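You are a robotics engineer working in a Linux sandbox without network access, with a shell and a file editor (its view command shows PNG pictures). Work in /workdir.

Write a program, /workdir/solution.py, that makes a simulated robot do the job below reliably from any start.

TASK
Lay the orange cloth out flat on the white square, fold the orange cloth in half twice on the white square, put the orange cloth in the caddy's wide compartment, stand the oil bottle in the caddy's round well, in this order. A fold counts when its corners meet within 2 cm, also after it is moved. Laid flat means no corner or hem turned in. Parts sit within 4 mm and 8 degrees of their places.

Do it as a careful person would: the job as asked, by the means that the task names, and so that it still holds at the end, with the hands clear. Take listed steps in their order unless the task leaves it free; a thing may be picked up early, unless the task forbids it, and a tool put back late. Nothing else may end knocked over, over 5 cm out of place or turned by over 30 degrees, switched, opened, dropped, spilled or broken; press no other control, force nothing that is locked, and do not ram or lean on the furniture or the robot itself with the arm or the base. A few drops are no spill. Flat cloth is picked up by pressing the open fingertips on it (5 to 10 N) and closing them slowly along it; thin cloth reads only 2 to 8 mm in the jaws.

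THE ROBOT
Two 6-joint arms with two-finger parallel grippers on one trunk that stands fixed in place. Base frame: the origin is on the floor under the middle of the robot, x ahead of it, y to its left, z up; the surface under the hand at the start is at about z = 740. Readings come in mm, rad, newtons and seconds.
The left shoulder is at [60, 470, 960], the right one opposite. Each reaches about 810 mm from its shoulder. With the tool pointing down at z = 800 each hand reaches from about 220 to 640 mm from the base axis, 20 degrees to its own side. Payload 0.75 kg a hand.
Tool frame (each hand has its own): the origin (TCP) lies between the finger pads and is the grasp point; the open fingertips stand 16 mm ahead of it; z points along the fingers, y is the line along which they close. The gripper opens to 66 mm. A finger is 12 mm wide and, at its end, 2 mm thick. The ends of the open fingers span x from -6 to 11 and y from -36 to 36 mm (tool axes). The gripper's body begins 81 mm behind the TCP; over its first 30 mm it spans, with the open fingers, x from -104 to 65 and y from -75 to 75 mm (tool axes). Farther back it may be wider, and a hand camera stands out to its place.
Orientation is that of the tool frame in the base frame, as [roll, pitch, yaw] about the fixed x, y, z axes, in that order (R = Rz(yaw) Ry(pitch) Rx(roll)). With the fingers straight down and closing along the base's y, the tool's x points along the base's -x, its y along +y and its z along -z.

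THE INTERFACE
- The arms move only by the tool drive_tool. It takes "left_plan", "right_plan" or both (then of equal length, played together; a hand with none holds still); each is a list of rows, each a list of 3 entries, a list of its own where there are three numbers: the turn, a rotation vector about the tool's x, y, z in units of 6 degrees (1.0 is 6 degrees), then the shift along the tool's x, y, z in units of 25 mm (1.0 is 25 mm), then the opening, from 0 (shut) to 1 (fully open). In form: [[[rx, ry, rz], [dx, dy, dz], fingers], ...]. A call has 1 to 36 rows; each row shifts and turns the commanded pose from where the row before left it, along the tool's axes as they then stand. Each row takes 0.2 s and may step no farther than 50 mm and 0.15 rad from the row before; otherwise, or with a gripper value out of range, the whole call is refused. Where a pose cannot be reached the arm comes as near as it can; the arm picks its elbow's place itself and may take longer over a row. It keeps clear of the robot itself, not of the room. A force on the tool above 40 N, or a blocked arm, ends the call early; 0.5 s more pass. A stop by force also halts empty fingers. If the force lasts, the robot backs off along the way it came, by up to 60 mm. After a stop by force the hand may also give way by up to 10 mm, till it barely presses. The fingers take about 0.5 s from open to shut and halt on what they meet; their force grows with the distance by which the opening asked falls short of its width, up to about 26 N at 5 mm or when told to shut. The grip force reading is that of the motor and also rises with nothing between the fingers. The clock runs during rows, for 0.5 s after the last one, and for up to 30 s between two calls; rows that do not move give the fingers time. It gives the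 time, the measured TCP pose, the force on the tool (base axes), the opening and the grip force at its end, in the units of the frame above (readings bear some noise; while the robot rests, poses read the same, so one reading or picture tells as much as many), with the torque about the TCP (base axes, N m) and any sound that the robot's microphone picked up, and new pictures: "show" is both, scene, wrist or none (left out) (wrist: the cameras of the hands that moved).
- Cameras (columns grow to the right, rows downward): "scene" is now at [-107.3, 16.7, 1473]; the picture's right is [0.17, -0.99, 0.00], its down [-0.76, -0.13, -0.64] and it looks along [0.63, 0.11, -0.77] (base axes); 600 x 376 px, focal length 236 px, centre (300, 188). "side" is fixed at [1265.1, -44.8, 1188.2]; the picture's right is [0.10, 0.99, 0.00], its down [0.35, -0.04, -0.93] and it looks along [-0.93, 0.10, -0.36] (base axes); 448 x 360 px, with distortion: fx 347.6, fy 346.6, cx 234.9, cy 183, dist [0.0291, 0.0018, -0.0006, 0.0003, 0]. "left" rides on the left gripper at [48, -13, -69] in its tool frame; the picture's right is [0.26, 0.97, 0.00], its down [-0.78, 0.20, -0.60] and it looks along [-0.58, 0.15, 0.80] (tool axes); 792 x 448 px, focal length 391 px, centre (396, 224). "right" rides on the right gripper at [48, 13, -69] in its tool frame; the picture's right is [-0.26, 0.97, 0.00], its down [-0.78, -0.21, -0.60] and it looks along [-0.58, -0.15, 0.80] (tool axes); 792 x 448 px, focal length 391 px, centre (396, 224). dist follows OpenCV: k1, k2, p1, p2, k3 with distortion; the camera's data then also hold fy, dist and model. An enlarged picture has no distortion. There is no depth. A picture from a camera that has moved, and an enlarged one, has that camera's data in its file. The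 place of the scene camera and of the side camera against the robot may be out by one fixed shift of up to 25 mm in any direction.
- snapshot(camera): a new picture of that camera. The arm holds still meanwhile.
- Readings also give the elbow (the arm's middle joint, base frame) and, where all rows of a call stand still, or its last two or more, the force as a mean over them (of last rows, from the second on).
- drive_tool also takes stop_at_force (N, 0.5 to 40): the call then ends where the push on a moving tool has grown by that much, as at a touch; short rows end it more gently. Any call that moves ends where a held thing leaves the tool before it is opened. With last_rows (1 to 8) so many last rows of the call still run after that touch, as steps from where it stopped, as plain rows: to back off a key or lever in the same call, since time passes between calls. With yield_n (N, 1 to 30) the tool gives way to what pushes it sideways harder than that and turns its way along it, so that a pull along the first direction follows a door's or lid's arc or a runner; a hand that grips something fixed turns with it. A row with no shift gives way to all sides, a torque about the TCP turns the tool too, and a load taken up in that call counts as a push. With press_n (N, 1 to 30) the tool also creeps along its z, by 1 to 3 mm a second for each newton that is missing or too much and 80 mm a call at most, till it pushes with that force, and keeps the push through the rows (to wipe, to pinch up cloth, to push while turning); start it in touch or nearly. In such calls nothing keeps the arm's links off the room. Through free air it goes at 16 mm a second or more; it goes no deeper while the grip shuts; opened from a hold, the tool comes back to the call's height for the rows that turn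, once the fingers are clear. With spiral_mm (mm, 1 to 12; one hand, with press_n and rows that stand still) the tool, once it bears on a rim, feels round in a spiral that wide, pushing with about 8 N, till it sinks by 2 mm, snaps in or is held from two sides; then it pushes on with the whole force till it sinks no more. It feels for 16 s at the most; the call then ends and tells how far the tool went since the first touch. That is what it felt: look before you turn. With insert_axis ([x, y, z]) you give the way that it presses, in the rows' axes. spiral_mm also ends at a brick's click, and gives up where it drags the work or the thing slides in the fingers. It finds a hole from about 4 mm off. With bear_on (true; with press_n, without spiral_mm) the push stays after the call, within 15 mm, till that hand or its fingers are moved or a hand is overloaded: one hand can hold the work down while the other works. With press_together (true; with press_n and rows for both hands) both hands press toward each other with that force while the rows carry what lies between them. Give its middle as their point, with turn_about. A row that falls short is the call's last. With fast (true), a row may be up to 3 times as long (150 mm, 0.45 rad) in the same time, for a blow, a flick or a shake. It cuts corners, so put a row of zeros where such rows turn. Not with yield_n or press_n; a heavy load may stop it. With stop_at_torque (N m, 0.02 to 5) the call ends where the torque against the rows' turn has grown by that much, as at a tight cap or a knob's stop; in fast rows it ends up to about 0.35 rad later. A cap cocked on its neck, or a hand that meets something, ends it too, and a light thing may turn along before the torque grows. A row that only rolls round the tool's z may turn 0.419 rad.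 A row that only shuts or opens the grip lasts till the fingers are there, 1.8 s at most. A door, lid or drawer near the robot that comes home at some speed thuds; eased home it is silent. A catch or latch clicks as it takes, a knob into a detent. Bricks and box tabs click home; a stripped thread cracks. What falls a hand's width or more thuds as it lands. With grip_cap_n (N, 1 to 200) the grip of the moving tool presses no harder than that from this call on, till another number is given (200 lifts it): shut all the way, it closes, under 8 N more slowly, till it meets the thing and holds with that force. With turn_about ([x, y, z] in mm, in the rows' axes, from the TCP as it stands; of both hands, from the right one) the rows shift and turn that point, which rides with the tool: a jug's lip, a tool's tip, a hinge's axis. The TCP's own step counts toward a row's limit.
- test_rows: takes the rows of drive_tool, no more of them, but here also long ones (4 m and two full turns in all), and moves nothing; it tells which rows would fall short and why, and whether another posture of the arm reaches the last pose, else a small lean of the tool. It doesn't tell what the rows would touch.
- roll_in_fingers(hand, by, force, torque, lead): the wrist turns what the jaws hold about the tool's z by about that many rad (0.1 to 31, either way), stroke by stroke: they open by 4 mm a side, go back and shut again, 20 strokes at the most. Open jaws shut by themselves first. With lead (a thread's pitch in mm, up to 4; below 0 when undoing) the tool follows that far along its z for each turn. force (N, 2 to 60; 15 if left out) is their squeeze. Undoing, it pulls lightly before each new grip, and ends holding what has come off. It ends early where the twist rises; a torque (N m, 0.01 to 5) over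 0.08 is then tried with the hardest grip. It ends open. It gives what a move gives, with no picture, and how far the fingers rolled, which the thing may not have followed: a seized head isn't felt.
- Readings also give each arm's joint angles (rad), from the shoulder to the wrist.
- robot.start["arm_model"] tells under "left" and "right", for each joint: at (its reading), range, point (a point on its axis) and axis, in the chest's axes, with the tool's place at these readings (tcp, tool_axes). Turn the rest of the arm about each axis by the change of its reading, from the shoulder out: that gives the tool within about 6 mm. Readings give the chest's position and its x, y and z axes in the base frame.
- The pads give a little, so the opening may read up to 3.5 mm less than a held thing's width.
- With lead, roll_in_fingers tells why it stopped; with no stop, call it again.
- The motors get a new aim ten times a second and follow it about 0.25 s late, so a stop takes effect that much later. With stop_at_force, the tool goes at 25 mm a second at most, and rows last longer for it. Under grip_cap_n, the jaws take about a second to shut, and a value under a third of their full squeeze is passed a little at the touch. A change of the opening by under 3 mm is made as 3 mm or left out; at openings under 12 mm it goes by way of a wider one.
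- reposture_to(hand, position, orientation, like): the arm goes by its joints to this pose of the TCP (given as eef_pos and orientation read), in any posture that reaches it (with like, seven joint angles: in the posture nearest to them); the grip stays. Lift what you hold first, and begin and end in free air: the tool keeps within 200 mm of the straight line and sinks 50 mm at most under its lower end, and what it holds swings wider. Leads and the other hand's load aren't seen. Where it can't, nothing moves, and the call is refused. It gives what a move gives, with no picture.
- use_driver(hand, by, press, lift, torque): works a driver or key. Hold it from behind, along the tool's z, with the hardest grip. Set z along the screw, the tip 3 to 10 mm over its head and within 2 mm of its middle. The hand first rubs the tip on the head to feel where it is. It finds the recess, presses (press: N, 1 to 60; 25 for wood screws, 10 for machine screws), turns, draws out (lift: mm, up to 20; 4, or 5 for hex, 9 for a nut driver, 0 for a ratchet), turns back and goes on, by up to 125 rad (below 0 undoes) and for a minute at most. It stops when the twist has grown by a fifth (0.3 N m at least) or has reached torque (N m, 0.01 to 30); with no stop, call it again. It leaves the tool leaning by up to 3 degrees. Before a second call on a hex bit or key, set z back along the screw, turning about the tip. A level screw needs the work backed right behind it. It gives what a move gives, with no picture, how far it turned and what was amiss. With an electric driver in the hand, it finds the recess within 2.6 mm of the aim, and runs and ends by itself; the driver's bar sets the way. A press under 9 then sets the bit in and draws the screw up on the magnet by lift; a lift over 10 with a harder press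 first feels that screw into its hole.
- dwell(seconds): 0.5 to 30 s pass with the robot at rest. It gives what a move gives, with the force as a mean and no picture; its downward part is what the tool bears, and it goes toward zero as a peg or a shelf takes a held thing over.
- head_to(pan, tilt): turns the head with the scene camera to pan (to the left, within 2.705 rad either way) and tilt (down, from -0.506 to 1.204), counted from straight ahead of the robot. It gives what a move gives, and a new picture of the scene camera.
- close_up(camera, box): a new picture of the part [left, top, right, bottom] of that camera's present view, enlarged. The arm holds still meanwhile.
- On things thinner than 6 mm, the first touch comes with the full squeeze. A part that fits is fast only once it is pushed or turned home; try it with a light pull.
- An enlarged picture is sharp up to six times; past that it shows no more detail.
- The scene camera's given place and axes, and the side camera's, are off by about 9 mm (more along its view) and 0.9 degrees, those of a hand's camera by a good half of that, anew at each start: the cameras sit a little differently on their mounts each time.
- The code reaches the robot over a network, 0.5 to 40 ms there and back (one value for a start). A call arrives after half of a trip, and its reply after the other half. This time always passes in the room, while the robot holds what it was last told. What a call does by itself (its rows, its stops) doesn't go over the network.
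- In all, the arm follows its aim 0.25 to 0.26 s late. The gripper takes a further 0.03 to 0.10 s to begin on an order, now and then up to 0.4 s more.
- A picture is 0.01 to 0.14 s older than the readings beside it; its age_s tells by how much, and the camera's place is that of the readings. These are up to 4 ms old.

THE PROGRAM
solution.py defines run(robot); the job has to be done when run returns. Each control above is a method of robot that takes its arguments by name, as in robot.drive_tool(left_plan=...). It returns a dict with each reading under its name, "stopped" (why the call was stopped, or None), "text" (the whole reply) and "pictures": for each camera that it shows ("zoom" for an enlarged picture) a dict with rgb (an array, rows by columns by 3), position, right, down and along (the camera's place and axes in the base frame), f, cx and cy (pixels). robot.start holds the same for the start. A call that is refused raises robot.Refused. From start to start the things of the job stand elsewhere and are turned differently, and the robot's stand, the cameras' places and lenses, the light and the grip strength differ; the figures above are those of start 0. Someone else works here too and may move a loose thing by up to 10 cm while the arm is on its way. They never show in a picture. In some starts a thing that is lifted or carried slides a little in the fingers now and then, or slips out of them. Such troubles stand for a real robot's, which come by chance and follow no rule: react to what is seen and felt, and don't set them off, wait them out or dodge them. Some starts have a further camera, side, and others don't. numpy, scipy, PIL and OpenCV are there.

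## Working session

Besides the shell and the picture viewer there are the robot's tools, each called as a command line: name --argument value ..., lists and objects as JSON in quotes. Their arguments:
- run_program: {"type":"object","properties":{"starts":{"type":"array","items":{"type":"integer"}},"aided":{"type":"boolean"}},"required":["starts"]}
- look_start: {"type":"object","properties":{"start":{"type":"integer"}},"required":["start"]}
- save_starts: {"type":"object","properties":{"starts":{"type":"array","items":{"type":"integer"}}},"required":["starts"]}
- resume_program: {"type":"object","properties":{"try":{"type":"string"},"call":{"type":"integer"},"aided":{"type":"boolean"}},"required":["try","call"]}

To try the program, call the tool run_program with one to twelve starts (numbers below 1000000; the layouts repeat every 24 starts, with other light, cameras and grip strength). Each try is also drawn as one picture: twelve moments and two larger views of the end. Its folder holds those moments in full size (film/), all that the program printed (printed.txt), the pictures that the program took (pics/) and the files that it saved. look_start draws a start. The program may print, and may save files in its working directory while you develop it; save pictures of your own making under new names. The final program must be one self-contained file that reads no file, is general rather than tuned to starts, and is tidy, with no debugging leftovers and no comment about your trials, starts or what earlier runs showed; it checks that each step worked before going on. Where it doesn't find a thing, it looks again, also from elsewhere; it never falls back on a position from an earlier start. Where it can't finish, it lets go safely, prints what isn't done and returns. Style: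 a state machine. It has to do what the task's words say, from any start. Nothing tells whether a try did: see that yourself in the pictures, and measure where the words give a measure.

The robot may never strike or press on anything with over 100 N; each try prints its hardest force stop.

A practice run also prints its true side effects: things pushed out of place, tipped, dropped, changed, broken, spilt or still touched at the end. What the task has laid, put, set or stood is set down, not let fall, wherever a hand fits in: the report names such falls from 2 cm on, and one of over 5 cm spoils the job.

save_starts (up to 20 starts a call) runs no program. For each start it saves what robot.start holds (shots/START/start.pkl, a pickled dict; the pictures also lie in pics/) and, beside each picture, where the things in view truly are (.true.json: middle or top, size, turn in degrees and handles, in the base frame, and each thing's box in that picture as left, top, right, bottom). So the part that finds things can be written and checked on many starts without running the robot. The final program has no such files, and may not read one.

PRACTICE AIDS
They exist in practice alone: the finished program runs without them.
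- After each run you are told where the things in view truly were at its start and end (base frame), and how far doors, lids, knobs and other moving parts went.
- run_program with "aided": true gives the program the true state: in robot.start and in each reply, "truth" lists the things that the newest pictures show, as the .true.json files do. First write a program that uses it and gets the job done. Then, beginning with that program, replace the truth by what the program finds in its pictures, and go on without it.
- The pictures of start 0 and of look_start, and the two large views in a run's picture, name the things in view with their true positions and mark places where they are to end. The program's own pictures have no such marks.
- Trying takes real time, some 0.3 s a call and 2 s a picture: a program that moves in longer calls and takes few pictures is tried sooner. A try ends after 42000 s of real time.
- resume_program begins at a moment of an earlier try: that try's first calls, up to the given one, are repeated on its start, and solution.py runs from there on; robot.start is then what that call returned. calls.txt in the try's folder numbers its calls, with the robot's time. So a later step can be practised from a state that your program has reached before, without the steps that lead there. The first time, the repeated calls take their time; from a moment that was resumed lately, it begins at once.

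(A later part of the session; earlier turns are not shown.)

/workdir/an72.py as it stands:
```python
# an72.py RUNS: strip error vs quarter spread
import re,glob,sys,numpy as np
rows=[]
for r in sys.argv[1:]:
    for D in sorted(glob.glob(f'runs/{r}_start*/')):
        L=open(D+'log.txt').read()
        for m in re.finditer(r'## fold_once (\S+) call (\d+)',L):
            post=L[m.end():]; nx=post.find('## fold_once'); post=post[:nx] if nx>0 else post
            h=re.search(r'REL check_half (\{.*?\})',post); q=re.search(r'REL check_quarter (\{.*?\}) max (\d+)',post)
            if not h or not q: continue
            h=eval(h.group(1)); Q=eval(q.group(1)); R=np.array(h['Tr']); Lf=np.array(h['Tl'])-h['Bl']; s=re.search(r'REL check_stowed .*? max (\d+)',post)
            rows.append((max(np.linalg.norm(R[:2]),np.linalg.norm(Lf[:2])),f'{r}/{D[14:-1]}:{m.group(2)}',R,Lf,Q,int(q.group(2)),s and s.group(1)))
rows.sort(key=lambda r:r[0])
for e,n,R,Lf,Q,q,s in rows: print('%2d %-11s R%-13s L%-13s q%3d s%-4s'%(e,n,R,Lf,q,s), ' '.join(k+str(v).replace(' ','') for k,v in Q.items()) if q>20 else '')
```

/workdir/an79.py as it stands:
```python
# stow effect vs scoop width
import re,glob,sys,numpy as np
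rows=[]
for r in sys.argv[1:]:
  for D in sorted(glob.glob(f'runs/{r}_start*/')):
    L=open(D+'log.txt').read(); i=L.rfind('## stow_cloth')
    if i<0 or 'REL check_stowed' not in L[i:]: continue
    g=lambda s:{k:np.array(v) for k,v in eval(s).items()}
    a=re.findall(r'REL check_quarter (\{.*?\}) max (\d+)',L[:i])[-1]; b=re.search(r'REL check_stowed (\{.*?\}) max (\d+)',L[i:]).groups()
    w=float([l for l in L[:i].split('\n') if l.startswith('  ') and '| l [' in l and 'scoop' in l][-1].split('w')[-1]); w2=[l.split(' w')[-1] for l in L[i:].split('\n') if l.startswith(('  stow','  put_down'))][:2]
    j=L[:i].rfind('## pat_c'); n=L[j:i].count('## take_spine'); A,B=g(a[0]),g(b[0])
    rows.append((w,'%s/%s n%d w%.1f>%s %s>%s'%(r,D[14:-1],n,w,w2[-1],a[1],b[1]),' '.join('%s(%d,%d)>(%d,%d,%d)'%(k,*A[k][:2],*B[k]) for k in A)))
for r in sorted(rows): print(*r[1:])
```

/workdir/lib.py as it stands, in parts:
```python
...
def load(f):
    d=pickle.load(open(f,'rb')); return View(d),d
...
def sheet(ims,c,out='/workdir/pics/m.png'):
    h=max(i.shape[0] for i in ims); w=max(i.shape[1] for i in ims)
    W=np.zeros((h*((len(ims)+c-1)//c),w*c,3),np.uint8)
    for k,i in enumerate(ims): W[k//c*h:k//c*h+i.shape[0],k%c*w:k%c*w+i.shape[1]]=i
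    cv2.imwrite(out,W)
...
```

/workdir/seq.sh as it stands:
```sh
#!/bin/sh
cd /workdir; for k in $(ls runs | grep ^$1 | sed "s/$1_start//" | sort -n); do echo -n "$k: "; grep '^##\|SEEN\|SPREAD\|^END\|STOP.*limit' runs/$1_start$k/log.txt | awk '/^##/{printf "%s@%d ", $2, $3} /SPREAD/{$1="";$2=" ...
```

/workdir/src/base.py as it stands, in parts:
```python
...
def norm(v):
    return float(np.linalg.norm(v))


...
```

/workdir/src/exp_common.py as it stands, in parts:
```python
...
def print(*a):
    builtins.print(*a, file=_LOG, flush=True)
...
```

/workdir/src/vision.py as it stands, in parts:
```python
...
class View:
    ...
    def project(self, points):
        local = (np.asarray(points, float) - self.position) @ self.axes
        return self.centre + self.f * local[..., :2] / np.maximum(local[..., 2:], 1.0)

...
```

```bash
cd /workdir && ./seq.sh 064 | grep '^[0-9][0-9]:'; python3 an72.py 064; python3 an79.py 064
```

```text
72: tip@19 t drop_anchor@38 tip@40 t drop_anchor@58 tip@60 t drop_anchor@78 tip@80 t apex@116 TOW smooth@141 smooth@152 hem@165 AWAY smooth@185 smooth@204 hem@216 AWAY smooth@237 fold_once@245 fold_twice@264 [13,24,278,284,291,296] pat_corner@275 quarter@290 [2,3,4,5,6,7] check@290 SEEN9 spine@297 stow_cloth@307 stowed@316 [2,3,3,6,8,8] [2,3,3,6,8,8] bottle@322 carry_bottle@336 insert_bottle@347 leave_bottle@354 bottle@357 END
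73: tip@19 t apex@55 TOW hem@78 AWAY smooth@100 fold_once@108 fold_twice@126 [10,19,307,307,316,316] pat_corner@138 quarter@152 [3,11,13,14,18,20] check@152 SEEN15 spine@159 quarter@171 [3,11,13,14,18,20] check@175 SEEN15 spine@182 quarter@193 [3,11,13,14,18,20] check@197 SEEN16 spine@204 quarter@216 [3,11,13,14,18,20] check@220 SEEN16 spine@227 stow_cloth@238 stowed@247 [1,6,7,13,14,15] [1,6,7,13,14,15] bottle@254 carry_bottle@268 insert_bottle@279 leave_bottle@286 bottle@289 END
74: tip@19 t apex@55 TOW smooth@79 smooth@97 hem@115 AWAY smooth@136 fold_once@154 fold_twice@172 [5,5,313,313,314,314] pat_corner@184 quarter@200 [1,8,9,10,12,13] check@200 SEEN15 spine@206 quarter@218 [2,7,8,9,11,14] check@222 SEEN14 spine@229 quarter@240 [2,7,8,9,11,13] check@244 SEEN14 spine@251 quarter@262 [3,7,9,10,11,14] check@266 SEEN15 spine@272 stow_cloth@283 stowed@292 [2,6,6,8,8,10] [2,6,6,8,8,10] bottle@299 carry_bottle@312 insert_bottle@324 leave_bottle@331 bottle@335 END
75: tip@19 t drop_anchor@42 tip@44 t apex@89 TOW tip@112 t drop_anchor@132 tip@134 t drop_anchor@152 tip@154 tip@175 tip@192 t apex@229 TOW smooth@253 hem@262 AWAY smooth@285 tug@293 fold_once@303 fold_twice@321 [6,7,288,291,294,297] pat_corner@333 quarter@348 [5,5,5,6,7,11] check@348 SEEN9 spine@355 stow_cloth@366 stowed@374 [2,3,12,12,12,13] [2,3,12,12,12,13] bottle@382 carry_bottle@396 insert_bottle@407 leave_bottle@414 bottle@417 END
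76: tip@19 t drop_anchor@39 tip@41 t apex@76 TOW smooth@103 smooth@115 hem@127 AWAY smooth@148 fold_once@156 fold_twice@175 [7,8,289,290,296,297] pat_corner@187 quarter@202 [3,7,9,9,15,18] check@202 SEEN12 spine@209 stow_cloth@219 stowed@227 [2,15,16,16,18,27] [2,15,16,16,18,27] bottle@234 carry_bottle@248 insert_bottle@259 leave_bottle@266 bottle@269 END
77: tip@19 tip@35 tip@51 t drop_anchor@70 tip@72 t apex@113 TOW smooth@137 hem@149 AWAY smooth@173 fold_once@182 fold_twice@200 [5,6,290,292,294,296] pat_corner@212 quarter@228 [2,3,4,9,10,11] check@228 SEEN19 spine@234 quarter@246 [3,3,4,9,10,11] check@249 SEEN13 spine@256 stow_cloth@266 stowed@276 [2,4,6,6,6,7] [2,4,6,6,6,7] bottle@282 carry_bottle@294 insert_bottle@305 leave_bottle@311 bottle@315 END
78: tip@19 t drop_anchor@37 tip@40 t apex@78 TOW smooth@101 hem@114 AWAY smooth@141 smooth@150 fold_once@159 fold_twice@177 [8,19,287,288,291,292] pat_corner@189 quarter@204 [8,10,11,11,12,17] check@204 SEEN19 spine@211 stow_cloth@221 stowed@229 [4,7,9,10,13,14] [4,7,9,10,13,14] bottle@236 carry_bottle@250 insert_bottle@261 leave_bottle@267 bottle@271 END
79: tip@20 tip@34 t apex@69 TOW smooth@96 hem@104 AWAY smooth@126 fold_once@144 fold_twice@163 [8,9,309,312,314,317] pat_corner@174 quarter@190 [3,5,8,13,17,19] check@190 SEEN8 spine@196 stow_cloth@206 stowed@216 [4,10,12,13,16,18] [4,10,12,13,16,18] bottle@222 carry_bottle@235 insert_bottle@246 leave_bottle@253 bottle@256 END
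80: tip@19 t drop_anchor@40 tip@42 t apex@86 TOW smooth@110 smooth@118 hem@138 AWAY smooth@158 fold_once@177 fold_twice@195 [3,14,288,291,297,300] pat_corner@206 quarter@222 [6,10,13,15,16,17] check@222 SEEN27 shake_out@229 t drop_anchor@252 tip@255 t drop_anchor@274 tip@276 t drop_anchor@294 tip@297 t drop_anchor@315 tip@317 t apex@352 TOW hem@379 TOW smooth@401 fold_once@410 fold_twice@429 [7,10,301,303,308,310] pat_corner@442 quarter@456 [5,6,10,13,16,18] check@456 SEEN20 spine@463 stow_cloth@473 stowed@482 [5,14,15,73,73,82] [5,14,15,73,73,82] bottle@489 carry_bottle@502 insert_bottle@514 leave_bottle@520 bottle@523 END
81: tip@19 t apex@55 TOW hem@79 AWAY smooth@105 fold_once@114 fold_twice@132 [5,9,312,314,316,318] pat_corner@144 quarter@159 [2,6,12,12,13,14] check@159 SEEN13 spine@166 quarter@178 [2,6,12,12,13,14] check@181 SEEN13 spine@188 quarter@200 [2,6,12,12,13,14] check@203 SEEN13 spine@210 quarter@221 [2,7,11,12,14,14] check@225 SEEN13 spine@232 quarter@243 [2,7,12,12,13,14] check@247 SEEN15 spine@254 quarter@265 [2,6,12,12,13,14] check@269 SEEN14 spine@276 stow_cloth@285 stowed@295 [2,4,10,11,12,13] [2,4,10,11,12,13] bottle@302 carry_bottle@315 insert_bottle@326 leave_bottle@332 bottle@335 END
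82: tip@17 t drop_anchor@37 tip@39 t apex@74 TOW hem@98 AWAY smooth@126 hem@143 AWAY smooth@170 tug@187 tug@196 fold_once@205 fold_twice@222 [3,12,309,310,312,313] pat_corner@233 quarter@248 [2,12,12,16,16,21] check@248 SEEN31 shake_out@254 t apex@288 TOW hem@313 AWAY smooth@336 tug@345 fold_once@355 fold_twice@373 [5,11,292,295,296,299] pat_corner@385 quarter@400 [8,10,12,13,16,20] check@400 SEEN33 shake_out@407 t END
83: tip@20 t apex@56 TOW smooth@79 hem@92 AWAY smooth@117 fold_once@126 fold_twice@143 [2,8,313,313,316,316] pat_corner@156 quarter@170 [1,12,13,14,24,24] check@170 SEEN24 spine@177 quarter@189 [1,11,12,13,22,23] check@193 SEEN23 spine@200 quarter@212 [2,11,11,14,23,23] check@216 SEEN23 spine@223 quarter@235 [2,11,12,12,22,22] check@240 SEEN23 spine@246 stow_cloth@257 stowed@266 [1,10,10,16,20,21] [1,10,10,16,20,21] bottle@273 carry_bottle@288 insert_bottle@300 leave_bottle@306 bottle@309 END
 4 064/74:99   R[4 1 3]       L[3 0 4]       q 13 s10   
 4 064/83:83   R[-1  0  2]    L[ 3 -3  7]    q 24 s21   Tr[1,-1,1] Tl[-18,-16,0] Bl[-11,-7,5]
 5 064/81:76   R[-1  4  9]    L[ 5 -2  2]    q 14 s13   
 5 064/79:94   R[ 3 -3  8]    L[-3 -5  6]    q 19 s18   
 5 064/82:233  R[ 5  3 10]    L[2 4 3]       q 20 sNone 
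 6 064/75:203  R[ 2 -3  7]    L[ 1 -6  3]    q 11 s13   
 6 064/77:120  R[4 4 1]       L[ 6 -2  0]    q 11 s7    
 6 064/78:106  R[-1  1  8]    L[-5 -4 18]    q 17 s14   
 6 064/82:140  R[ 2 -1  2]    L[ 6  3 11]    q 21 sNone Tr[2,-1,1] Tl[-7,-8,6] Bl[-2,12,11]
 7 064/80:259  R[-1  2 10]    L[ 2 -7  0]    q 18 s82   
 8 064/76:101  R[3 7 2]       L[8 1 1]       q 18 s27   
 9 064/80:115  R[ 1 -3  1]    L[ 0 -9 11]    q 17 sNone 
10 064/73:73   R[-6  9 16]    L[ 4  0 10]    q 20 s15   
17 064/72:159  R[ 1  5 12]    L[-12 -13  17] q  7 s8    
064/81 n6 w2.9>2.9 14>13 Tr(-1,1)>(-1,0,2) Tl(-3,-13)>(-3,-8,10) Bl(-1,-9)>(-3,-4,11)
064/73 n4 w4.3>4.3 20>15 Tr(-2,2)>(-1,14,2) Tl(-3,-18)>(-1,-1,1) Bl(0,-11)>(-1,1,7)
064/74 n4 w4.3>4.2 14>10 Tr(1,-2)>(0,-1,2) Tl(-3,-12)>(-2,-5,7) Bl(1,-3)>(-1,1,10)
064/77 n2 w5.1>5.1 11>7 Tr(2,2)>(0,1,2) Tl(-2,-8)>(-2,-5,3) Bl(1,2)>(-3,2,5)
064/72 n1 w6.1>3.8 7>8 Tr(0,0)>(2,-3,5) Tl(-2,-1)>(0,-6,6) Bl(2,-1)>(3,-5,6)
064/79 n1 w6.1>4.2 19>18 Tr(1,-5)>(1,-4,2) Tl(-11,8)>(-11,7,3) Bl(2,-7)>(2,-2,12)
064/80 n1 w6.3>3.3 18>82 Tr(1,-3)>(3,0,5) Tl(-11,-14)>(-10,-9,6) Bl(-5,-12)>(-1,73,7)
064/83 n4 w7.3>7.0 22>21 Tr(1,0)>(0,-1,1) Tl(-17,-14)>(-17,-11,6) Bl(-10,-4)>(-8,3,6)
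064/76 n1 w8.4>8.6 18>27 Tr(2,2)>(1,-1,2) Tl(-4,-15)>(-6,-13,11) Bl(-2,-6)>(3,13,9)
064/78 n1 w9.4>3.6 17>14 Tr(-3,-7)>(0,-7,2) Tl(0,10)>(3,2,3) Bl(1,1)>(5,1,13)
064/75 n1 w11.0>8.6 11>13 Tr(1,-5)>(2,-2,2) Tl(2,-2)>(6,9,6) Bl(6,-5)>(7,8,8)
```

```bash
cd /workdir && cat an71.py an78.py zs.sh lib.py; ls runs/064_start76
```

```text
# an71.py VIEW RUNS: corner_spread against the truth
from lib import *
exec(open('src/stack.py').read())
rows=[]; K=int(sys.argv[1])
for r in sys.argv[2:]:
  for D in sorted(glob.glob(f'runs/{r}_start*/')):
    for f in sorted(glob.glob(D+f'v*corner_w{K}.pkl')):
        n=int(f[len(D)+1:].split('_')[0]); v,d=load(f); C=np.array(d['truth']['own_corners'])
        q=max(g for g in glob.glob(D+'v*check_quarter.pkl') if g<f); sh=Sheet(orange_outline(load(q)[0],d['square'])); im=[None]
        def show(rgb,e,pts,step):
            i=np.ascontiguousarray(np.clip(rgb*200/np.percentile(rgb,90),0,255).astype(np.uint8)[...,::-1]); i[e]=i[e]*.5+[0,127,0]
            for p in pts: cv2.circle(i,(int((p[1]+30)/step),int((p[0]+30)/step)),5,(255,0,0),-1)
            im[0]=cv2.resize(i[60:,40:][:,::-1],None,fx=.8,fy=.8,interpolation=cv2.INTER_AREA)
        e=corner_spread(v,sh.corners[1],sh.yaw,show); s=max(norm(a-b) for a in C for b in C)
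        if im[0] is None: print(f,'none'); continue
        cv2.putText(im[0],'%s/%d true %d seen %d'%(D[14:-1],n,s,e),(2,14),0,.5,(255,0,0),1); rows.append((s,e,im[0]))
rows.sort(key=lambda r:-r[0]); print(' '.join('%d:%d'%r[:2] for r in rows)); sheet([r[2] for r in rows][:42],7)
# caddy wrist views
from lib import *
ims=[]
for f in sorted(glob.glob('runs/062_start*/v*_caddy_w*.pkl')):
    v,d=load(f); im=np.ascontiguousarray(v.rgb.astype(np.uint8)[...,::-1])
    for c in d['truth']['own_corners']: cv2.circle(im,tuple(v.project(np.array(c)+np.r_[d['dS'],0]).astype(int)),3,(0,0,255),-1)
    im=cv2.resize(im,None,fx=.6,fy=.6,interpolation=cv2.INTER_AREA); cv2.putText(im,f[14:16]+f[-7:-4],(2,14),0,.5,(255,0,0),1); ims.append(im)
sheet(ims,4)
#!/bin/sh
cd /workdir; python3 - "$@" <<'P'
from lib import *
import os
ims=[]; W=int(os.environ.get('W',450))
for r in sys.argv[1:]:
  for f in sorted(glob.glob(f'runs/{r}*/a*{os.environ.get("P","_z")}*.jpg')):
    i=cv2.imread(f); q=min(W/i.shape[1],.66*W/i.shape[0]); i=cv2.resize(i,None,fx=q,fy=q,interpolation=cv2.INTER_AREA); cv2.putText(i,f[5:8]+f[14:].replace('/',' ')[:-4],(2,12),0,.45,(255,0,0),1); ims.append(i)
sheet(ims,min(len(ims),1800//W))
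P
import pickle,glob,sys
exec(open('/workdir/src/base.py').read()+open('/workdir/src/vision.py').read()+open('/workdir/src/cloth.py').read()+open('/workdir/src/things.py').read())
np.set_printoptions(precision=1,suppress=True,linewidth=200)
def load(f):
    d=pickle.load(open(f,'rb')); return View(d),d
def rect(v,c,size,z,k=2.0):
    g=np.stack(np.meshgrid(np.arange(size[0]/2,-size[0]/2,-1/k),np.arange(size[1]/2,-size[1]/2,-1/k),indexing='ij'),-1)+c
    p=v.project(raised(g,z)).astype(np.float32)
    return cv2.remap(v.rgb,p[...,0],p[...,1],cv2.INTER_LINEAR).astype(np.uint8)[...,::-1].copy()
def sheet(ims,c,out='/workdir/pics/m.png'):
    h=max(i.shape[0] for i in ims); w=max(i.shape[1] for i in ims)
    W=np.zeros((h*((len(ims)+c-1)//c),w*c,3),np.uint8)
    for k,i in enumerate(ims): W[k//c*h:k//c*h+i.shape[0],k%c*w:k%c*w+i.shape[1]]=i
    cv2.imwrite(out,W)
def tru(d,name):
    return next((t for t in d['truth'] or [] if name in t['name']),None)
a01_survey.jpg
a02_take_tip.jpg
a03_hang.jpg
a04_take_tail.jpg
a05_take_tip.jpg
a06_hang.jpg
a07_take_tail.jpg
a08_hang.jpg
a09_take_apex.jpg
a10_hang.jpg
a11_survey.jpg
a12_survey.jpg
a13_survey.jpg
a14_hang.jpg
a15_survey.jpg
a16_survey.jpg
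a17_hang.jpg
a18_check_half.jpg
a19_pat_corner.jpg
a20_check_quarter.jpg
a21_corner_w0.jpg
a22_caddy_take_spine.jpg
a23_hang.jpg
a24_check_stowed.jpg
a25_caddy_check_stowed.jpg
a26_stowed.jpg
a27_caddy_w0.jpg
a28_caddy_take_bottle.jpg
a29_grip.jpg
a30_caddy_carry_bottle.jpg
a31_grip.jpg
a32_grip.jpg
calls.txt
film
film.png
log.txt
pics
printed.txt
solution.py
v01_survey.pkl
v02_take_tip.pkl
v03_hang.pkl
v04_take_tail.pkl
v05_take_tip.pkl
v06_hang.pkl
v07_take_tail.pkl
v08_hang.pkl
v09_take_apex.pkl
v10_hang.pkl
v11_survey.pkl
v12_survey.pkl
v13_survey.pkl
v14_hang.pkl
v15_survey.pkl
v16_survey.pkl
v17_hang.pkl
v18_check_half.pkl
v19_pat_corner.pkl
v20_check_quarter.pkl
v21_corner_w0.pkl
v22_caddy_take_spine.pkl
v23_hang.pkl
v24_check_stowed.pkl
v25_caddy_check_stowed.pkl
v26_stowed.pkl
v27_caddy_w0.pkl
v28_caddy_take_bottle.pkl
v29_grip.pkl
v30_caddy_carry_bottle.pkl
v31_grip.pkl
v32_grip.pkl
```

```bash
cd /workdir && cat > an84.py <<'E'
# an84.py PATTERN RUNS: raw wrist views with the true corners
from lib import *
ims=[]
for r in sys.argv[2:]:
  for f in sorted(glob.glob(f'runs/{r}*/v*{sys.argv[1]}*.pkl')):
    v,d=load(f); im=np.ascontiguousarray(np.clip(v.rgb*215/np.percentile(v.rgb,92),0,255).astype(np.uint8)[...,::-1]); C=np.array(d['truth']['own_corners'])
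    for c in C: cv2.circle(im,tuple(v.project(np.array(c)+np.r_[d['dS'],0]).astype(int)),3,(0,0,255),-1)
    q=440/im.shape[1]; im=cv2.resize(im,None,fx=q,fy=q,interpolation=cv2.INTER_AREA); cv2.putText(im,f[5:8]+'/'+f[14:16]+' %d'%max(norm(a-b) for a in C for b in C),(2,14),0,.5,(255,0,0),1); ims.append(im)
sheet(ims,4)
E
python3 an84.py corner_w0 064 && cp pics/m.png pics/m1.png && python3 an84.py caddy_w0 064
```

```text
(no output)
```

View /workdir/pics/m1.png

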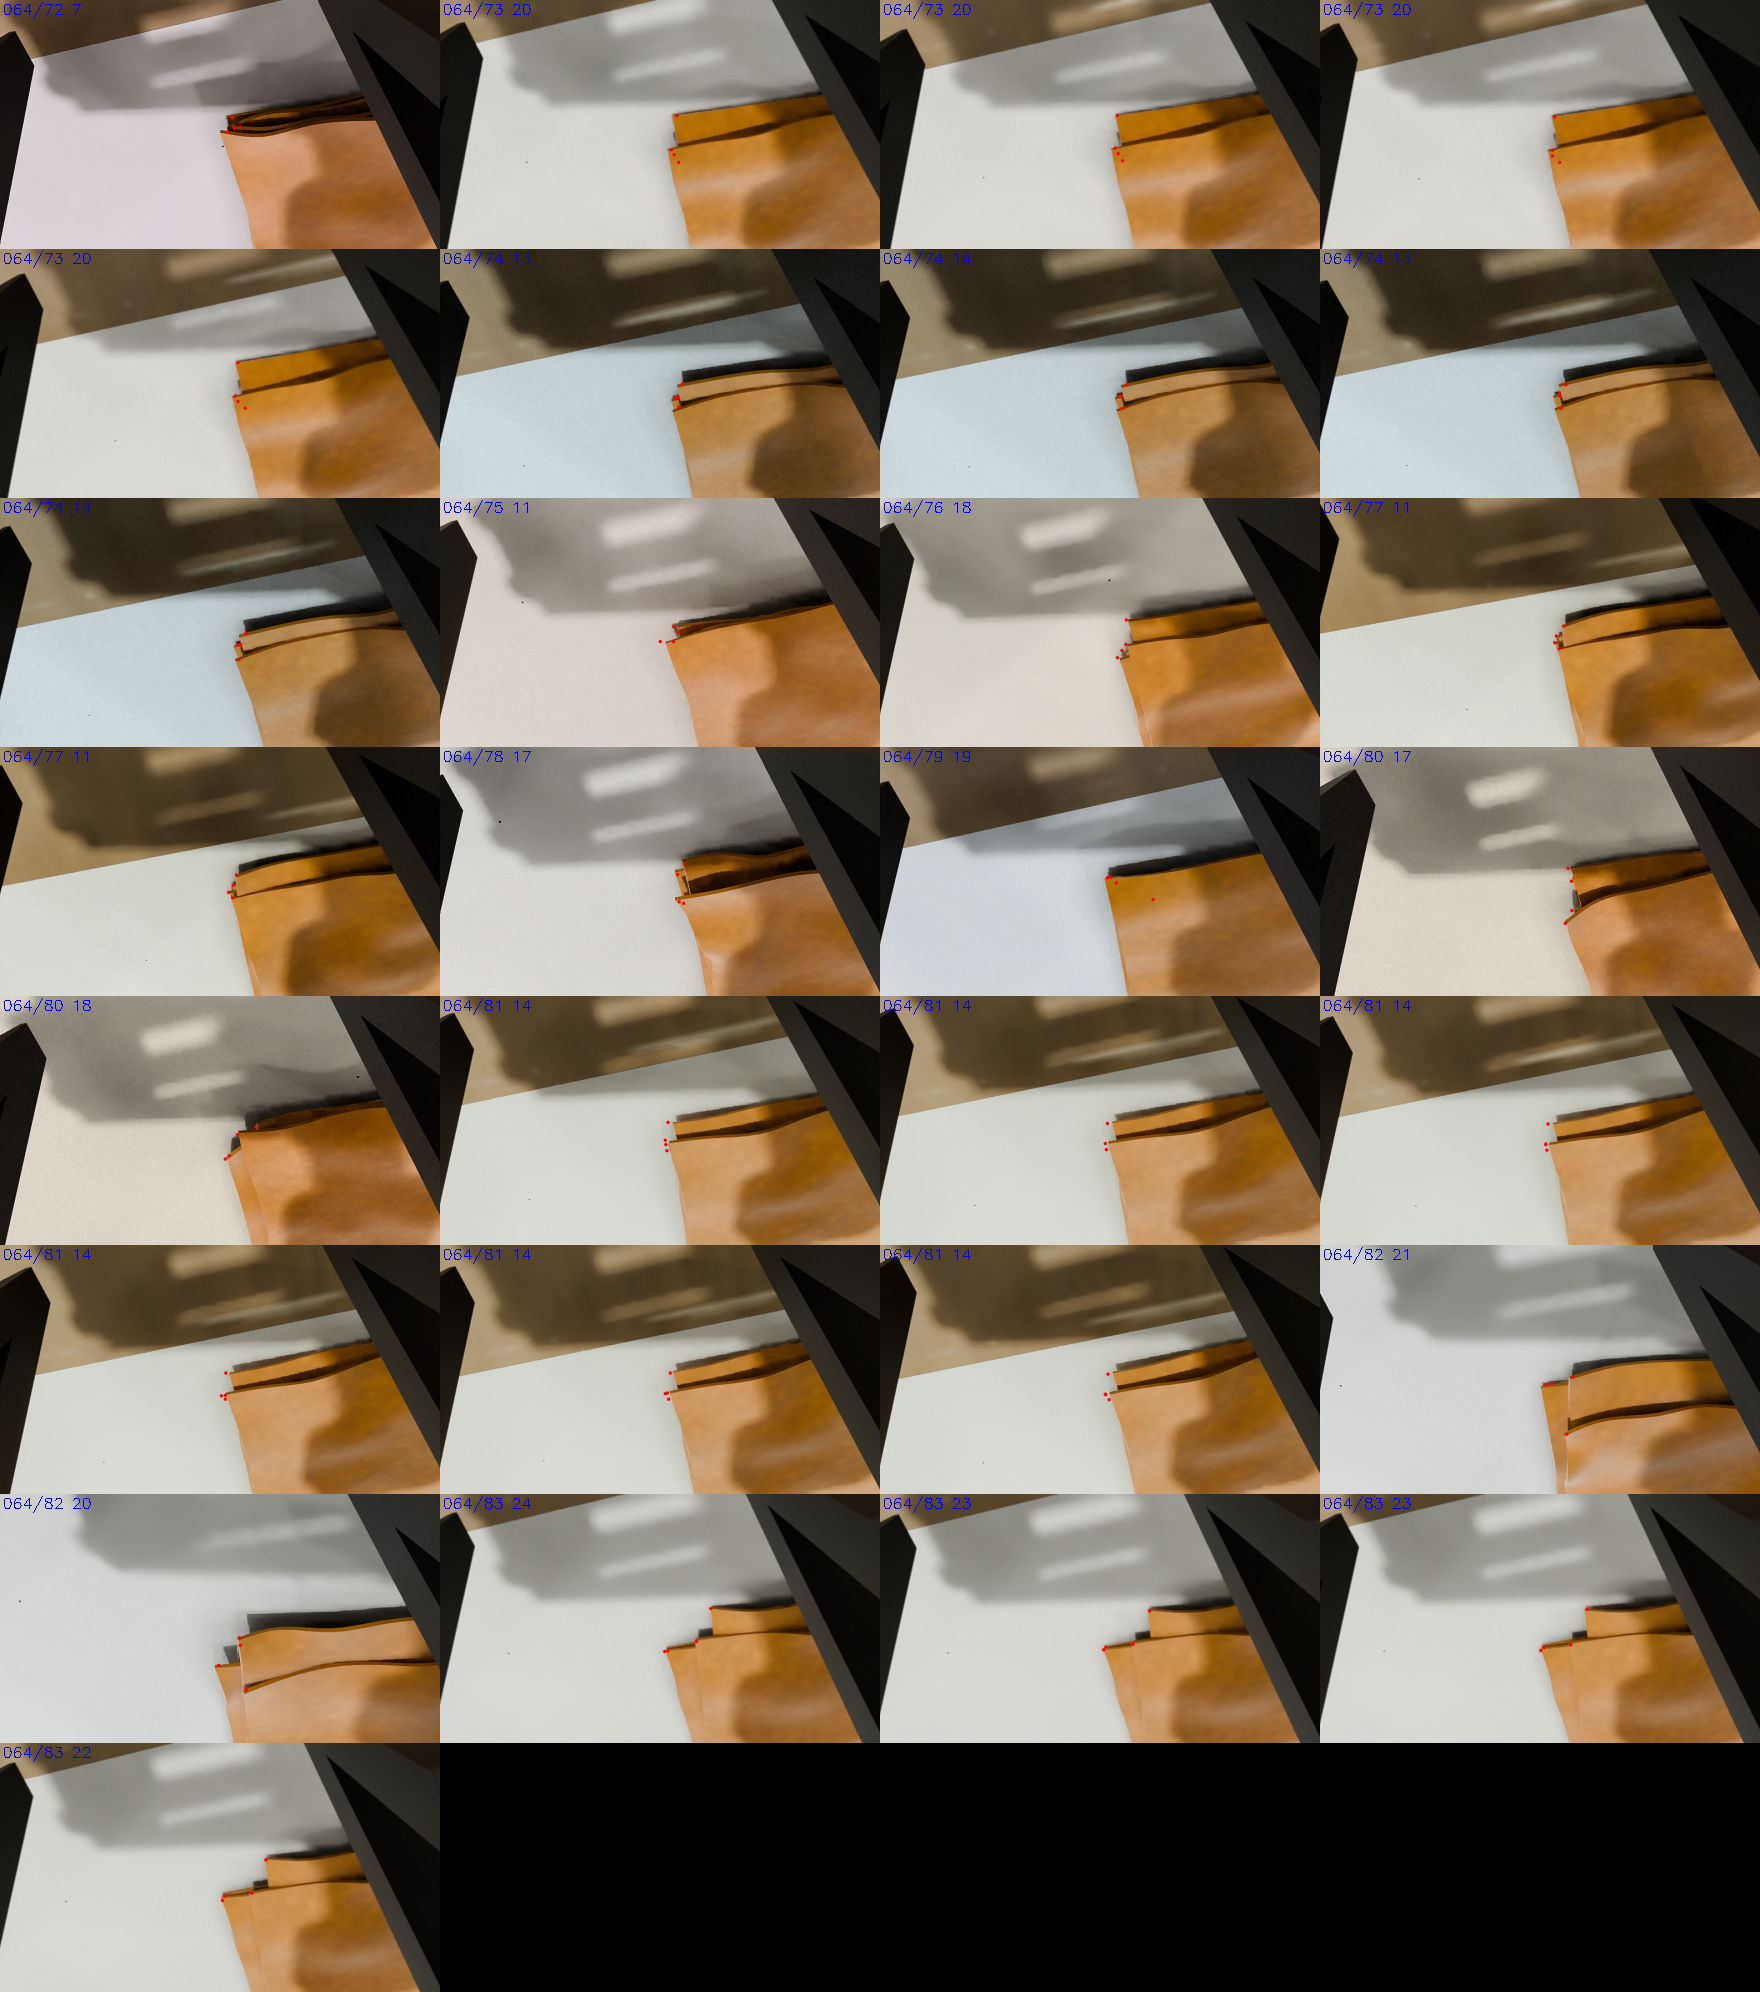

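View /workdir/pics/m.png

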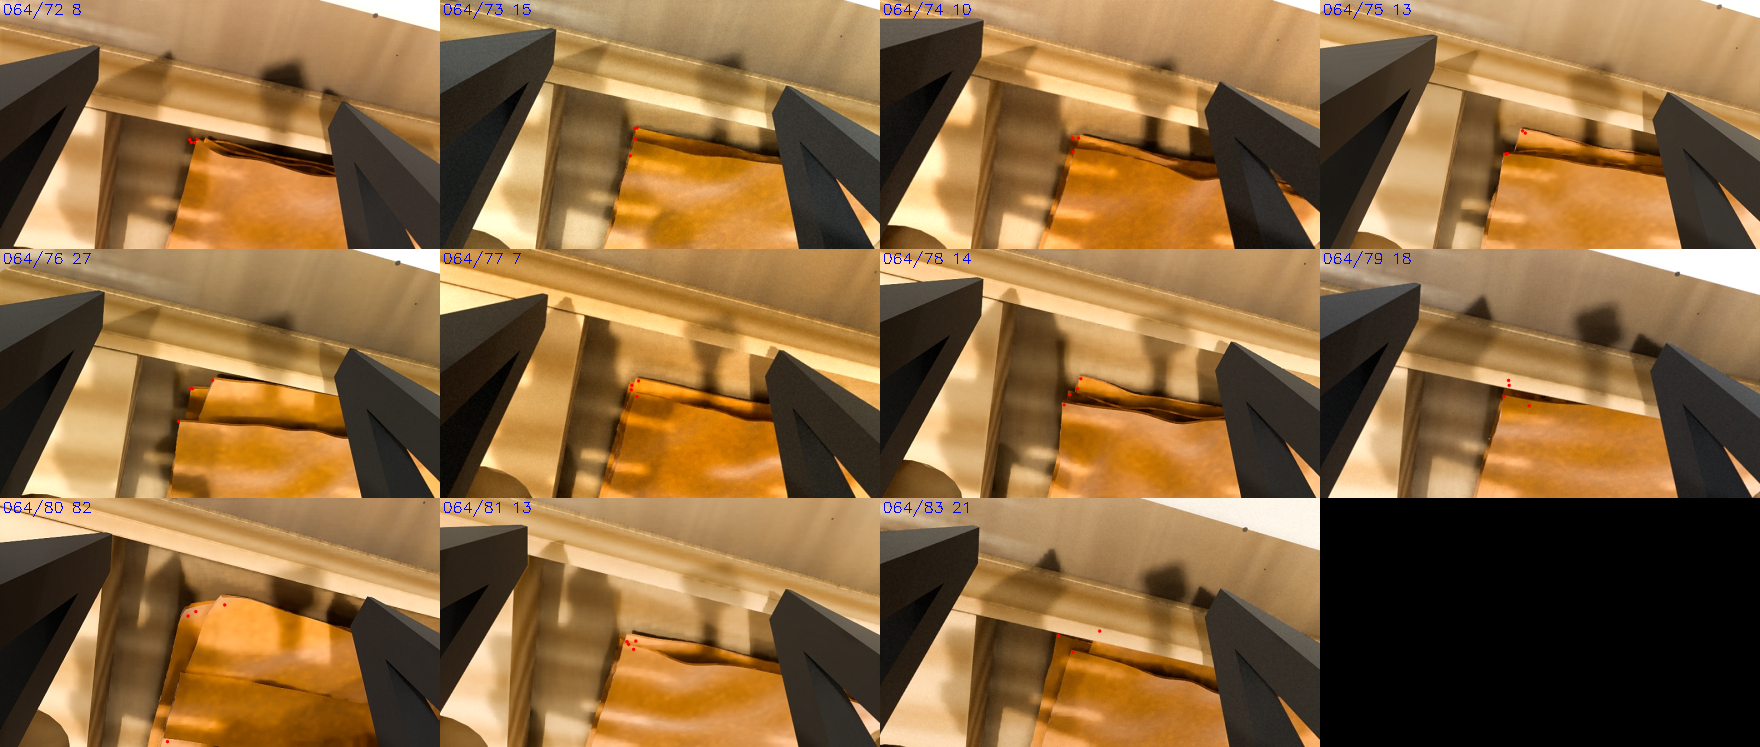

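```bash
cd /workdir && cat > an85.py <<'E'
# what-if shift of the top half
import re,glob,sys,numpy as np
R=[]
for r in sys.argv[1:]:
    for D in sorted(glob.glob(f'runs/{r}_start*/')):
        L=open(D+'log.txt').read()
        for m in re.finditer(r'## fold_once (\S+) call (\d+)',L):
            post=L[m.end():]; nx=post.find('## fold_once'); post=post[:nx] if nx>0 else post
            g=lambda t:(lambda q:q and np.array([[0,0,0]]+[eval(q.group(1))[k] for k in('Tr','Tl','Bl')],float))(re.search(r'REL %s (\{.*?\})'%t,post))
            h,p,q,s=g('check_half'),g('pat_corner'),g('check_quarter'),g('check_stowed')
            if q is not None: R.append((f'{r}/{D[14:-1]}',h,p,q,s))
sp=lambda C:np.linalg.norm(C[:,None]-C[None],axis=-1).max()
G=[r for r in R if sp(r[3])<30]; print(len(R),len(G))
for name,k in (('fan',2),('pat',3),('stow',4)):
    A=np.array([r[k] for r in G if r[k] is not None and sp(r[k])<35]); print(name,len(A))
    for n,v in (('Tr',A[:,1]),('Tl',A[:,2]),('Bl',A[:,3]),('Tl-Bl',A[:,2]-A[:,3])): print('  ',n,v.mean(0).round(1),v.std(0).round(1))
A=np.array([r[4]-r[3] for r in G if r[4] is not None and sp(r[4])<35]); print('stow effect',A.mean(0).round(1).tolist(),A.std(0).round(1).tolist())
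A=np.array([r[3]-r[2] for r in G]); print('pat effect',A.mean(0).round(1).tolist(),A.std(0).round(1).tolist())
ok=lambda e:1/(1+np.exp((e-20)/1.2))
for dy in (-2,0,2,4,6):
    print(dy,end=': ')
    for dx in (-2,0,2,4,6):
        d=np.array([[0,0,0],[0,0,0],[dx,dy,0],[dx,dy,0]])
        print('%.2f/%.2f'%(np.mean([ok(sp(r[3]+d)) for r in G]),np.mean([ok(max(sp(r[3]+d),sp(r[4]+d))) for r in G if r[4] is not None])),end='  ')
    print()
E
python3 an85.py 061 062 063 064
```

```text
66 55
fan 0Traceback (most recent call last):
  File "/workdir/an85.py", line 16, in <module>
    for n,v in (('Tr',A[:,1]),('Tl',A[:,2]),('Bl',A[:,3]),('Tl-Bl',A[:,2]-A[:,3])): print('  ',n,v.mean(0).round(1),v.std(0).round(1))
                      ~^^^^^
IndexError: too many indices for array: array is 1-dimensional, but 2 were indexed
```

```bash
cd /workdir && grep -A14 '## fold_twice' runs/064_start76/log.txt | cut -c1-220 | head -40; grep -A16 '## take_spine' runs/064_start76/log.txt | cut -c1-200;  grep -A12 '## stow_cloth' runs/064_start76/log.txt | cut -c1-200
```

```text
## fold_twice 175.1 call 112
LOOK 18 check_half area 0.48 [[483, -100, 746], [481, 196, 741], [489, 197, 742], [486, -93, 748]] (0.51, 761.0) real 1268
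   sheet sides [155.7 278.5 143.4 286.9] fill 0.995 gaps [ 0.2  3.9 -9.9  7. ] cuts [2.3 5.4 0.6 6. ] wav [ 0.7  2.2 11.9  3. ] yaw -0.02 mid [-34.   31.5]
   SPREAD check_half [7, 8, 289, 290, 296, 297]
REL check_half {'Tr': [3, 7, 2], 'Tl': [6, 297, -4], 'Bl': [-2, 296, -5]} max 297
  fan<fold_twice           t=185.5 | l [341.2 -98.2 751.5] lag[ 0.2  1.6 -3.5] F[-3 11  5] w2.7
  slip_off<fan             t=187.3 | l [315.3 -97.  807. ] lag[ 0.6  1.3 -3.1] F[  4 -20  -6] w30.0
## pat_corner 187.3 call 117
LOOK 19 pat_corner area 0.27 [[482, -100, 743], [481, -104, 748], [479, -115, 745], [485, -97, 744]] (0.26, 763.0) real 1375
  stroke<smooth            t=195.2 | r [454.3 -68.1 757.3] lag[-2.9  3.3  3.5] F[0 2 3] w12.7
  press_on<stroke          t=196.3 | r [454.6 -68.4 743.9] lag[-2.6  3.   2.1] F[ -8 -10  11] w12.5
  stroke<smooth            t=198.5 | r [468.2 -82.9 742.2] lag[-6.2  8.6 -0.3] F[ 9 10 11] w65.9
  stroke<smooth            t=199.4 | r [471.2 -92.4 790.9] lag[-3.3 -1.  -1.6] F[ 0  1 -6] w65.9
## check_quarter 202.2 call 125
LOOK 20 check_quarter area 0.27 [[478, -98, 743], [476, -104, 746], [474, -113, 744], [480, -96, 744]] (0.26, 762.0) real 1439
## take_spine 209.1 call 131
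LOOK 22 caddy_take_spine None [[478, -98, 743], [476, -104, 746], [474, -113, 744], [480, -96, 744]] (0.26, 762.0) real 1460
   well [102.1 329.8] yaw 0.00 covered 1
  scoop<take_spine         t=213.4 | l [412.3  39.2 768.8] lag[-0.7 -1.9  1.5] F[-7  6  4] w46.9
  press_on<scoop           t=214.6 | l [412.8  38.9 756.3] lag[-0.1 -0.2 -1. ] F[ 1 -1  8] w46.5
  scoop<take_spine         t=216.1 | l [411.6   3.2 756.8] lag[ 0.3 -1.  -0. ] F[-7  7  5] w46.9
  scoop<take_spine         t=217.1 | l [413.3   0.7 768.1] lag[2.2 0.6 1.3] F[ 4 -4 -7] w46.9
  scoop<take_spine         t=219.0 | l [413.  -15.9 782.2] lag[ 2.5 -2.1  1.7] F[ 3 -1 -6] w8.4
## stow_cloth 219.0 call 137
  stow_cloth<<module>      t=220.0 | l [412.7  15.4 778. ] lag[ 0.8 -0.8  0. ] F[ 9 -9 -8] w8.4
LOOK 23 hang None [[478, -97, 743], [480, -91, 750], [474, -112, 745], [481, -95, 744]] (0.25, 794.0) real 1531
   hand->corners {'left': [137, 132, 148, 137]}
  put_down<stow_cloth      t=225.8 | l [426.2 390.7 774.7] lag[-1.3 -2.3  0.7] F[ 9 -2 -6] w8.6
## check_stowed 227.7 call 141
LOOK 24 check_stowed None [[500, 272, 749], [503, 285, 758], [494, 259, 760], [501, 271, 751]] (0.27, 768.0) real 1608
   SPREAD check_stowed [2, 15, 16, 16, 18, 27]
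REL check_stowed {'Tr': [1, -1, 2], 'Tl': [-6, -13, 11], 'Bl': [3, 13, 9]} max 27
## stow_cloth 219.0 call 137
  stow_cloth<<module>      t=220.0 | l [412.7  15.4 778. ] lag[ 0.8 -0.8  0. ] F[ 9 -9 -8] w8.4
LOOK 23 hang None [[478, -97, 743], [480, -91, 750], [474, -112, 745], [481, -95, 744]] (0.25, 794.0) real 1531
   hand->corners {'left': [137, 132, 148, 137]}
  put_down<stow_cloth      t=225.8 | l [426.2 390.7 774.7] lag[-1.3 -2.3  0.7] F[ 9 -2 -6] w8.6
## check_stowed 227.7 call 141
LOOK 24 check_stowed None [[500, 272, 749], [503, 285, 758], [494, 259, 760], [501, 271, 751]] (0.27, 768.0) real 1608
   SPREAD check_stowed [2, 15, 16, 16, 18, 27]
REL check_stowed {'Tr': [1, -1, 2], 'Tl': [-6, -13, 11], 'Bl': [3, 13, 9]} max 27
LOOK 25 caddy_check_stowed None [[500, 272, 749], [503, 285, 758], [494, 259, 760], [501, 271, 751]] (0.27, 768.0) real 1609
   well [102.1 329.6] yaw 0.00 covered 9
LOOK 26 stowed None [[500, 272, 749], [503, 285, 758], [494, 259, 760], [501, 271, 751]] (0.27, 768.0) real 1610
   SPREAD check_stowed [2, 15, 16, 16, 18, 27]
```

```bash
cd /workdir && python3 - <<'E'
s=open('an85.py').read()
s=s.replace("            if q is not None: R.append","""            if q is not None:
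                lk=lambda t:np.array(eval(re.search(r'LOOK \\d+ %s [^\\[]*(\\[\\[.*?\\]\\])'%t,post).group(1)),float)
                Q=lk('check_quarter'); import itertools
                o=min(itertools.permutations(range(4)),key=lambda o:abs(Q[list(o)]-Q[o[0]]-q).sum()); p=lk('pat_corner')[list(o)]; p=p-p[0]
            if q is not None: R.append""")
open('an85.py','w').write(s)
E
python3 an85.py 061 062 063 064
```

```text
66 55
fan 55
   Tr [ 2.3 -1.5  2.5] [5.1 4.9 2.9]
   Tl [-2.8 -4.2  4.9] [6.6 8.7 3.8]
   Bl [-0.3  0.7 10. ] [6.5 8.6 4.9]
   Tl-Bl [-2.5 -4.9 -5.1] [ 3.4 10.5  5.1]
pat 55
   Tr [ 2.5 -1.6  2.2] [4.9 4.9 2.5]
   Tl [-2.6 -5.1  4.1] [7.  8.2 3. ]
   Bl [ 0.7 -1.3  8.1] [7.  8.6 3.5]
   Tl-Bl [-3.3 -3.8 -4. ] [ 3.7 10.1  3.7]
stow 32
   Tr [ 1.7 -0.4  2.5] [2.1 3.5 1.7]
   Tl [-1.9 -3.2  6. ] [5.  6.  3.4]
   Bl [0.  2.5 8.7] [5.7 7.8 3.2]
   Tl-Bl [-2.  -5.8 -2.7] [4.4 8.9 3.6]
stow effect [[0.0, 0.0, 0.0], [-1.0, 0.9, 0.6], [0.2, 3.6, 2.0], [-0.5, 4.5, 1.5]] [[0.0, 0.0, 0.0], [3.9, 4.3, 0.9], [3.6, 5.4, 2.3], [4.1, 6.4, 1.9]]
pat effect [[0.0, 0.0, 0.0], [0.2, -0.1, -0.3], [0.2, -0.9, -0.8], [1.0, -2.0, -1.9]] [[0.0, 0.0, 0.0], [0.8, 0.9, 0.8], [1.5, 1.7, 1.4], [1.1, 1.2, 2.5]]
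-2: 0.66/0.62  0.68/0.63  0.69/0.63  0.68/0.62  0.65/0.61  
0: 0.70/0.64  0.71/0.65  0.72/0.65  0.70/0.65  0.68/0.63  
2: 0.72/0.65  0.72/0.66  0.72/0.67  0.70/0.66  0.68/0.64  
4: 0.70/0.64  0.70/0.65  0.70/0.66  0.68/0.66  0.66/0.64  
6: 0.67/0.62  0.67/0.63  0.67/0.64  0.65/0.64  0.63/0.62  
```

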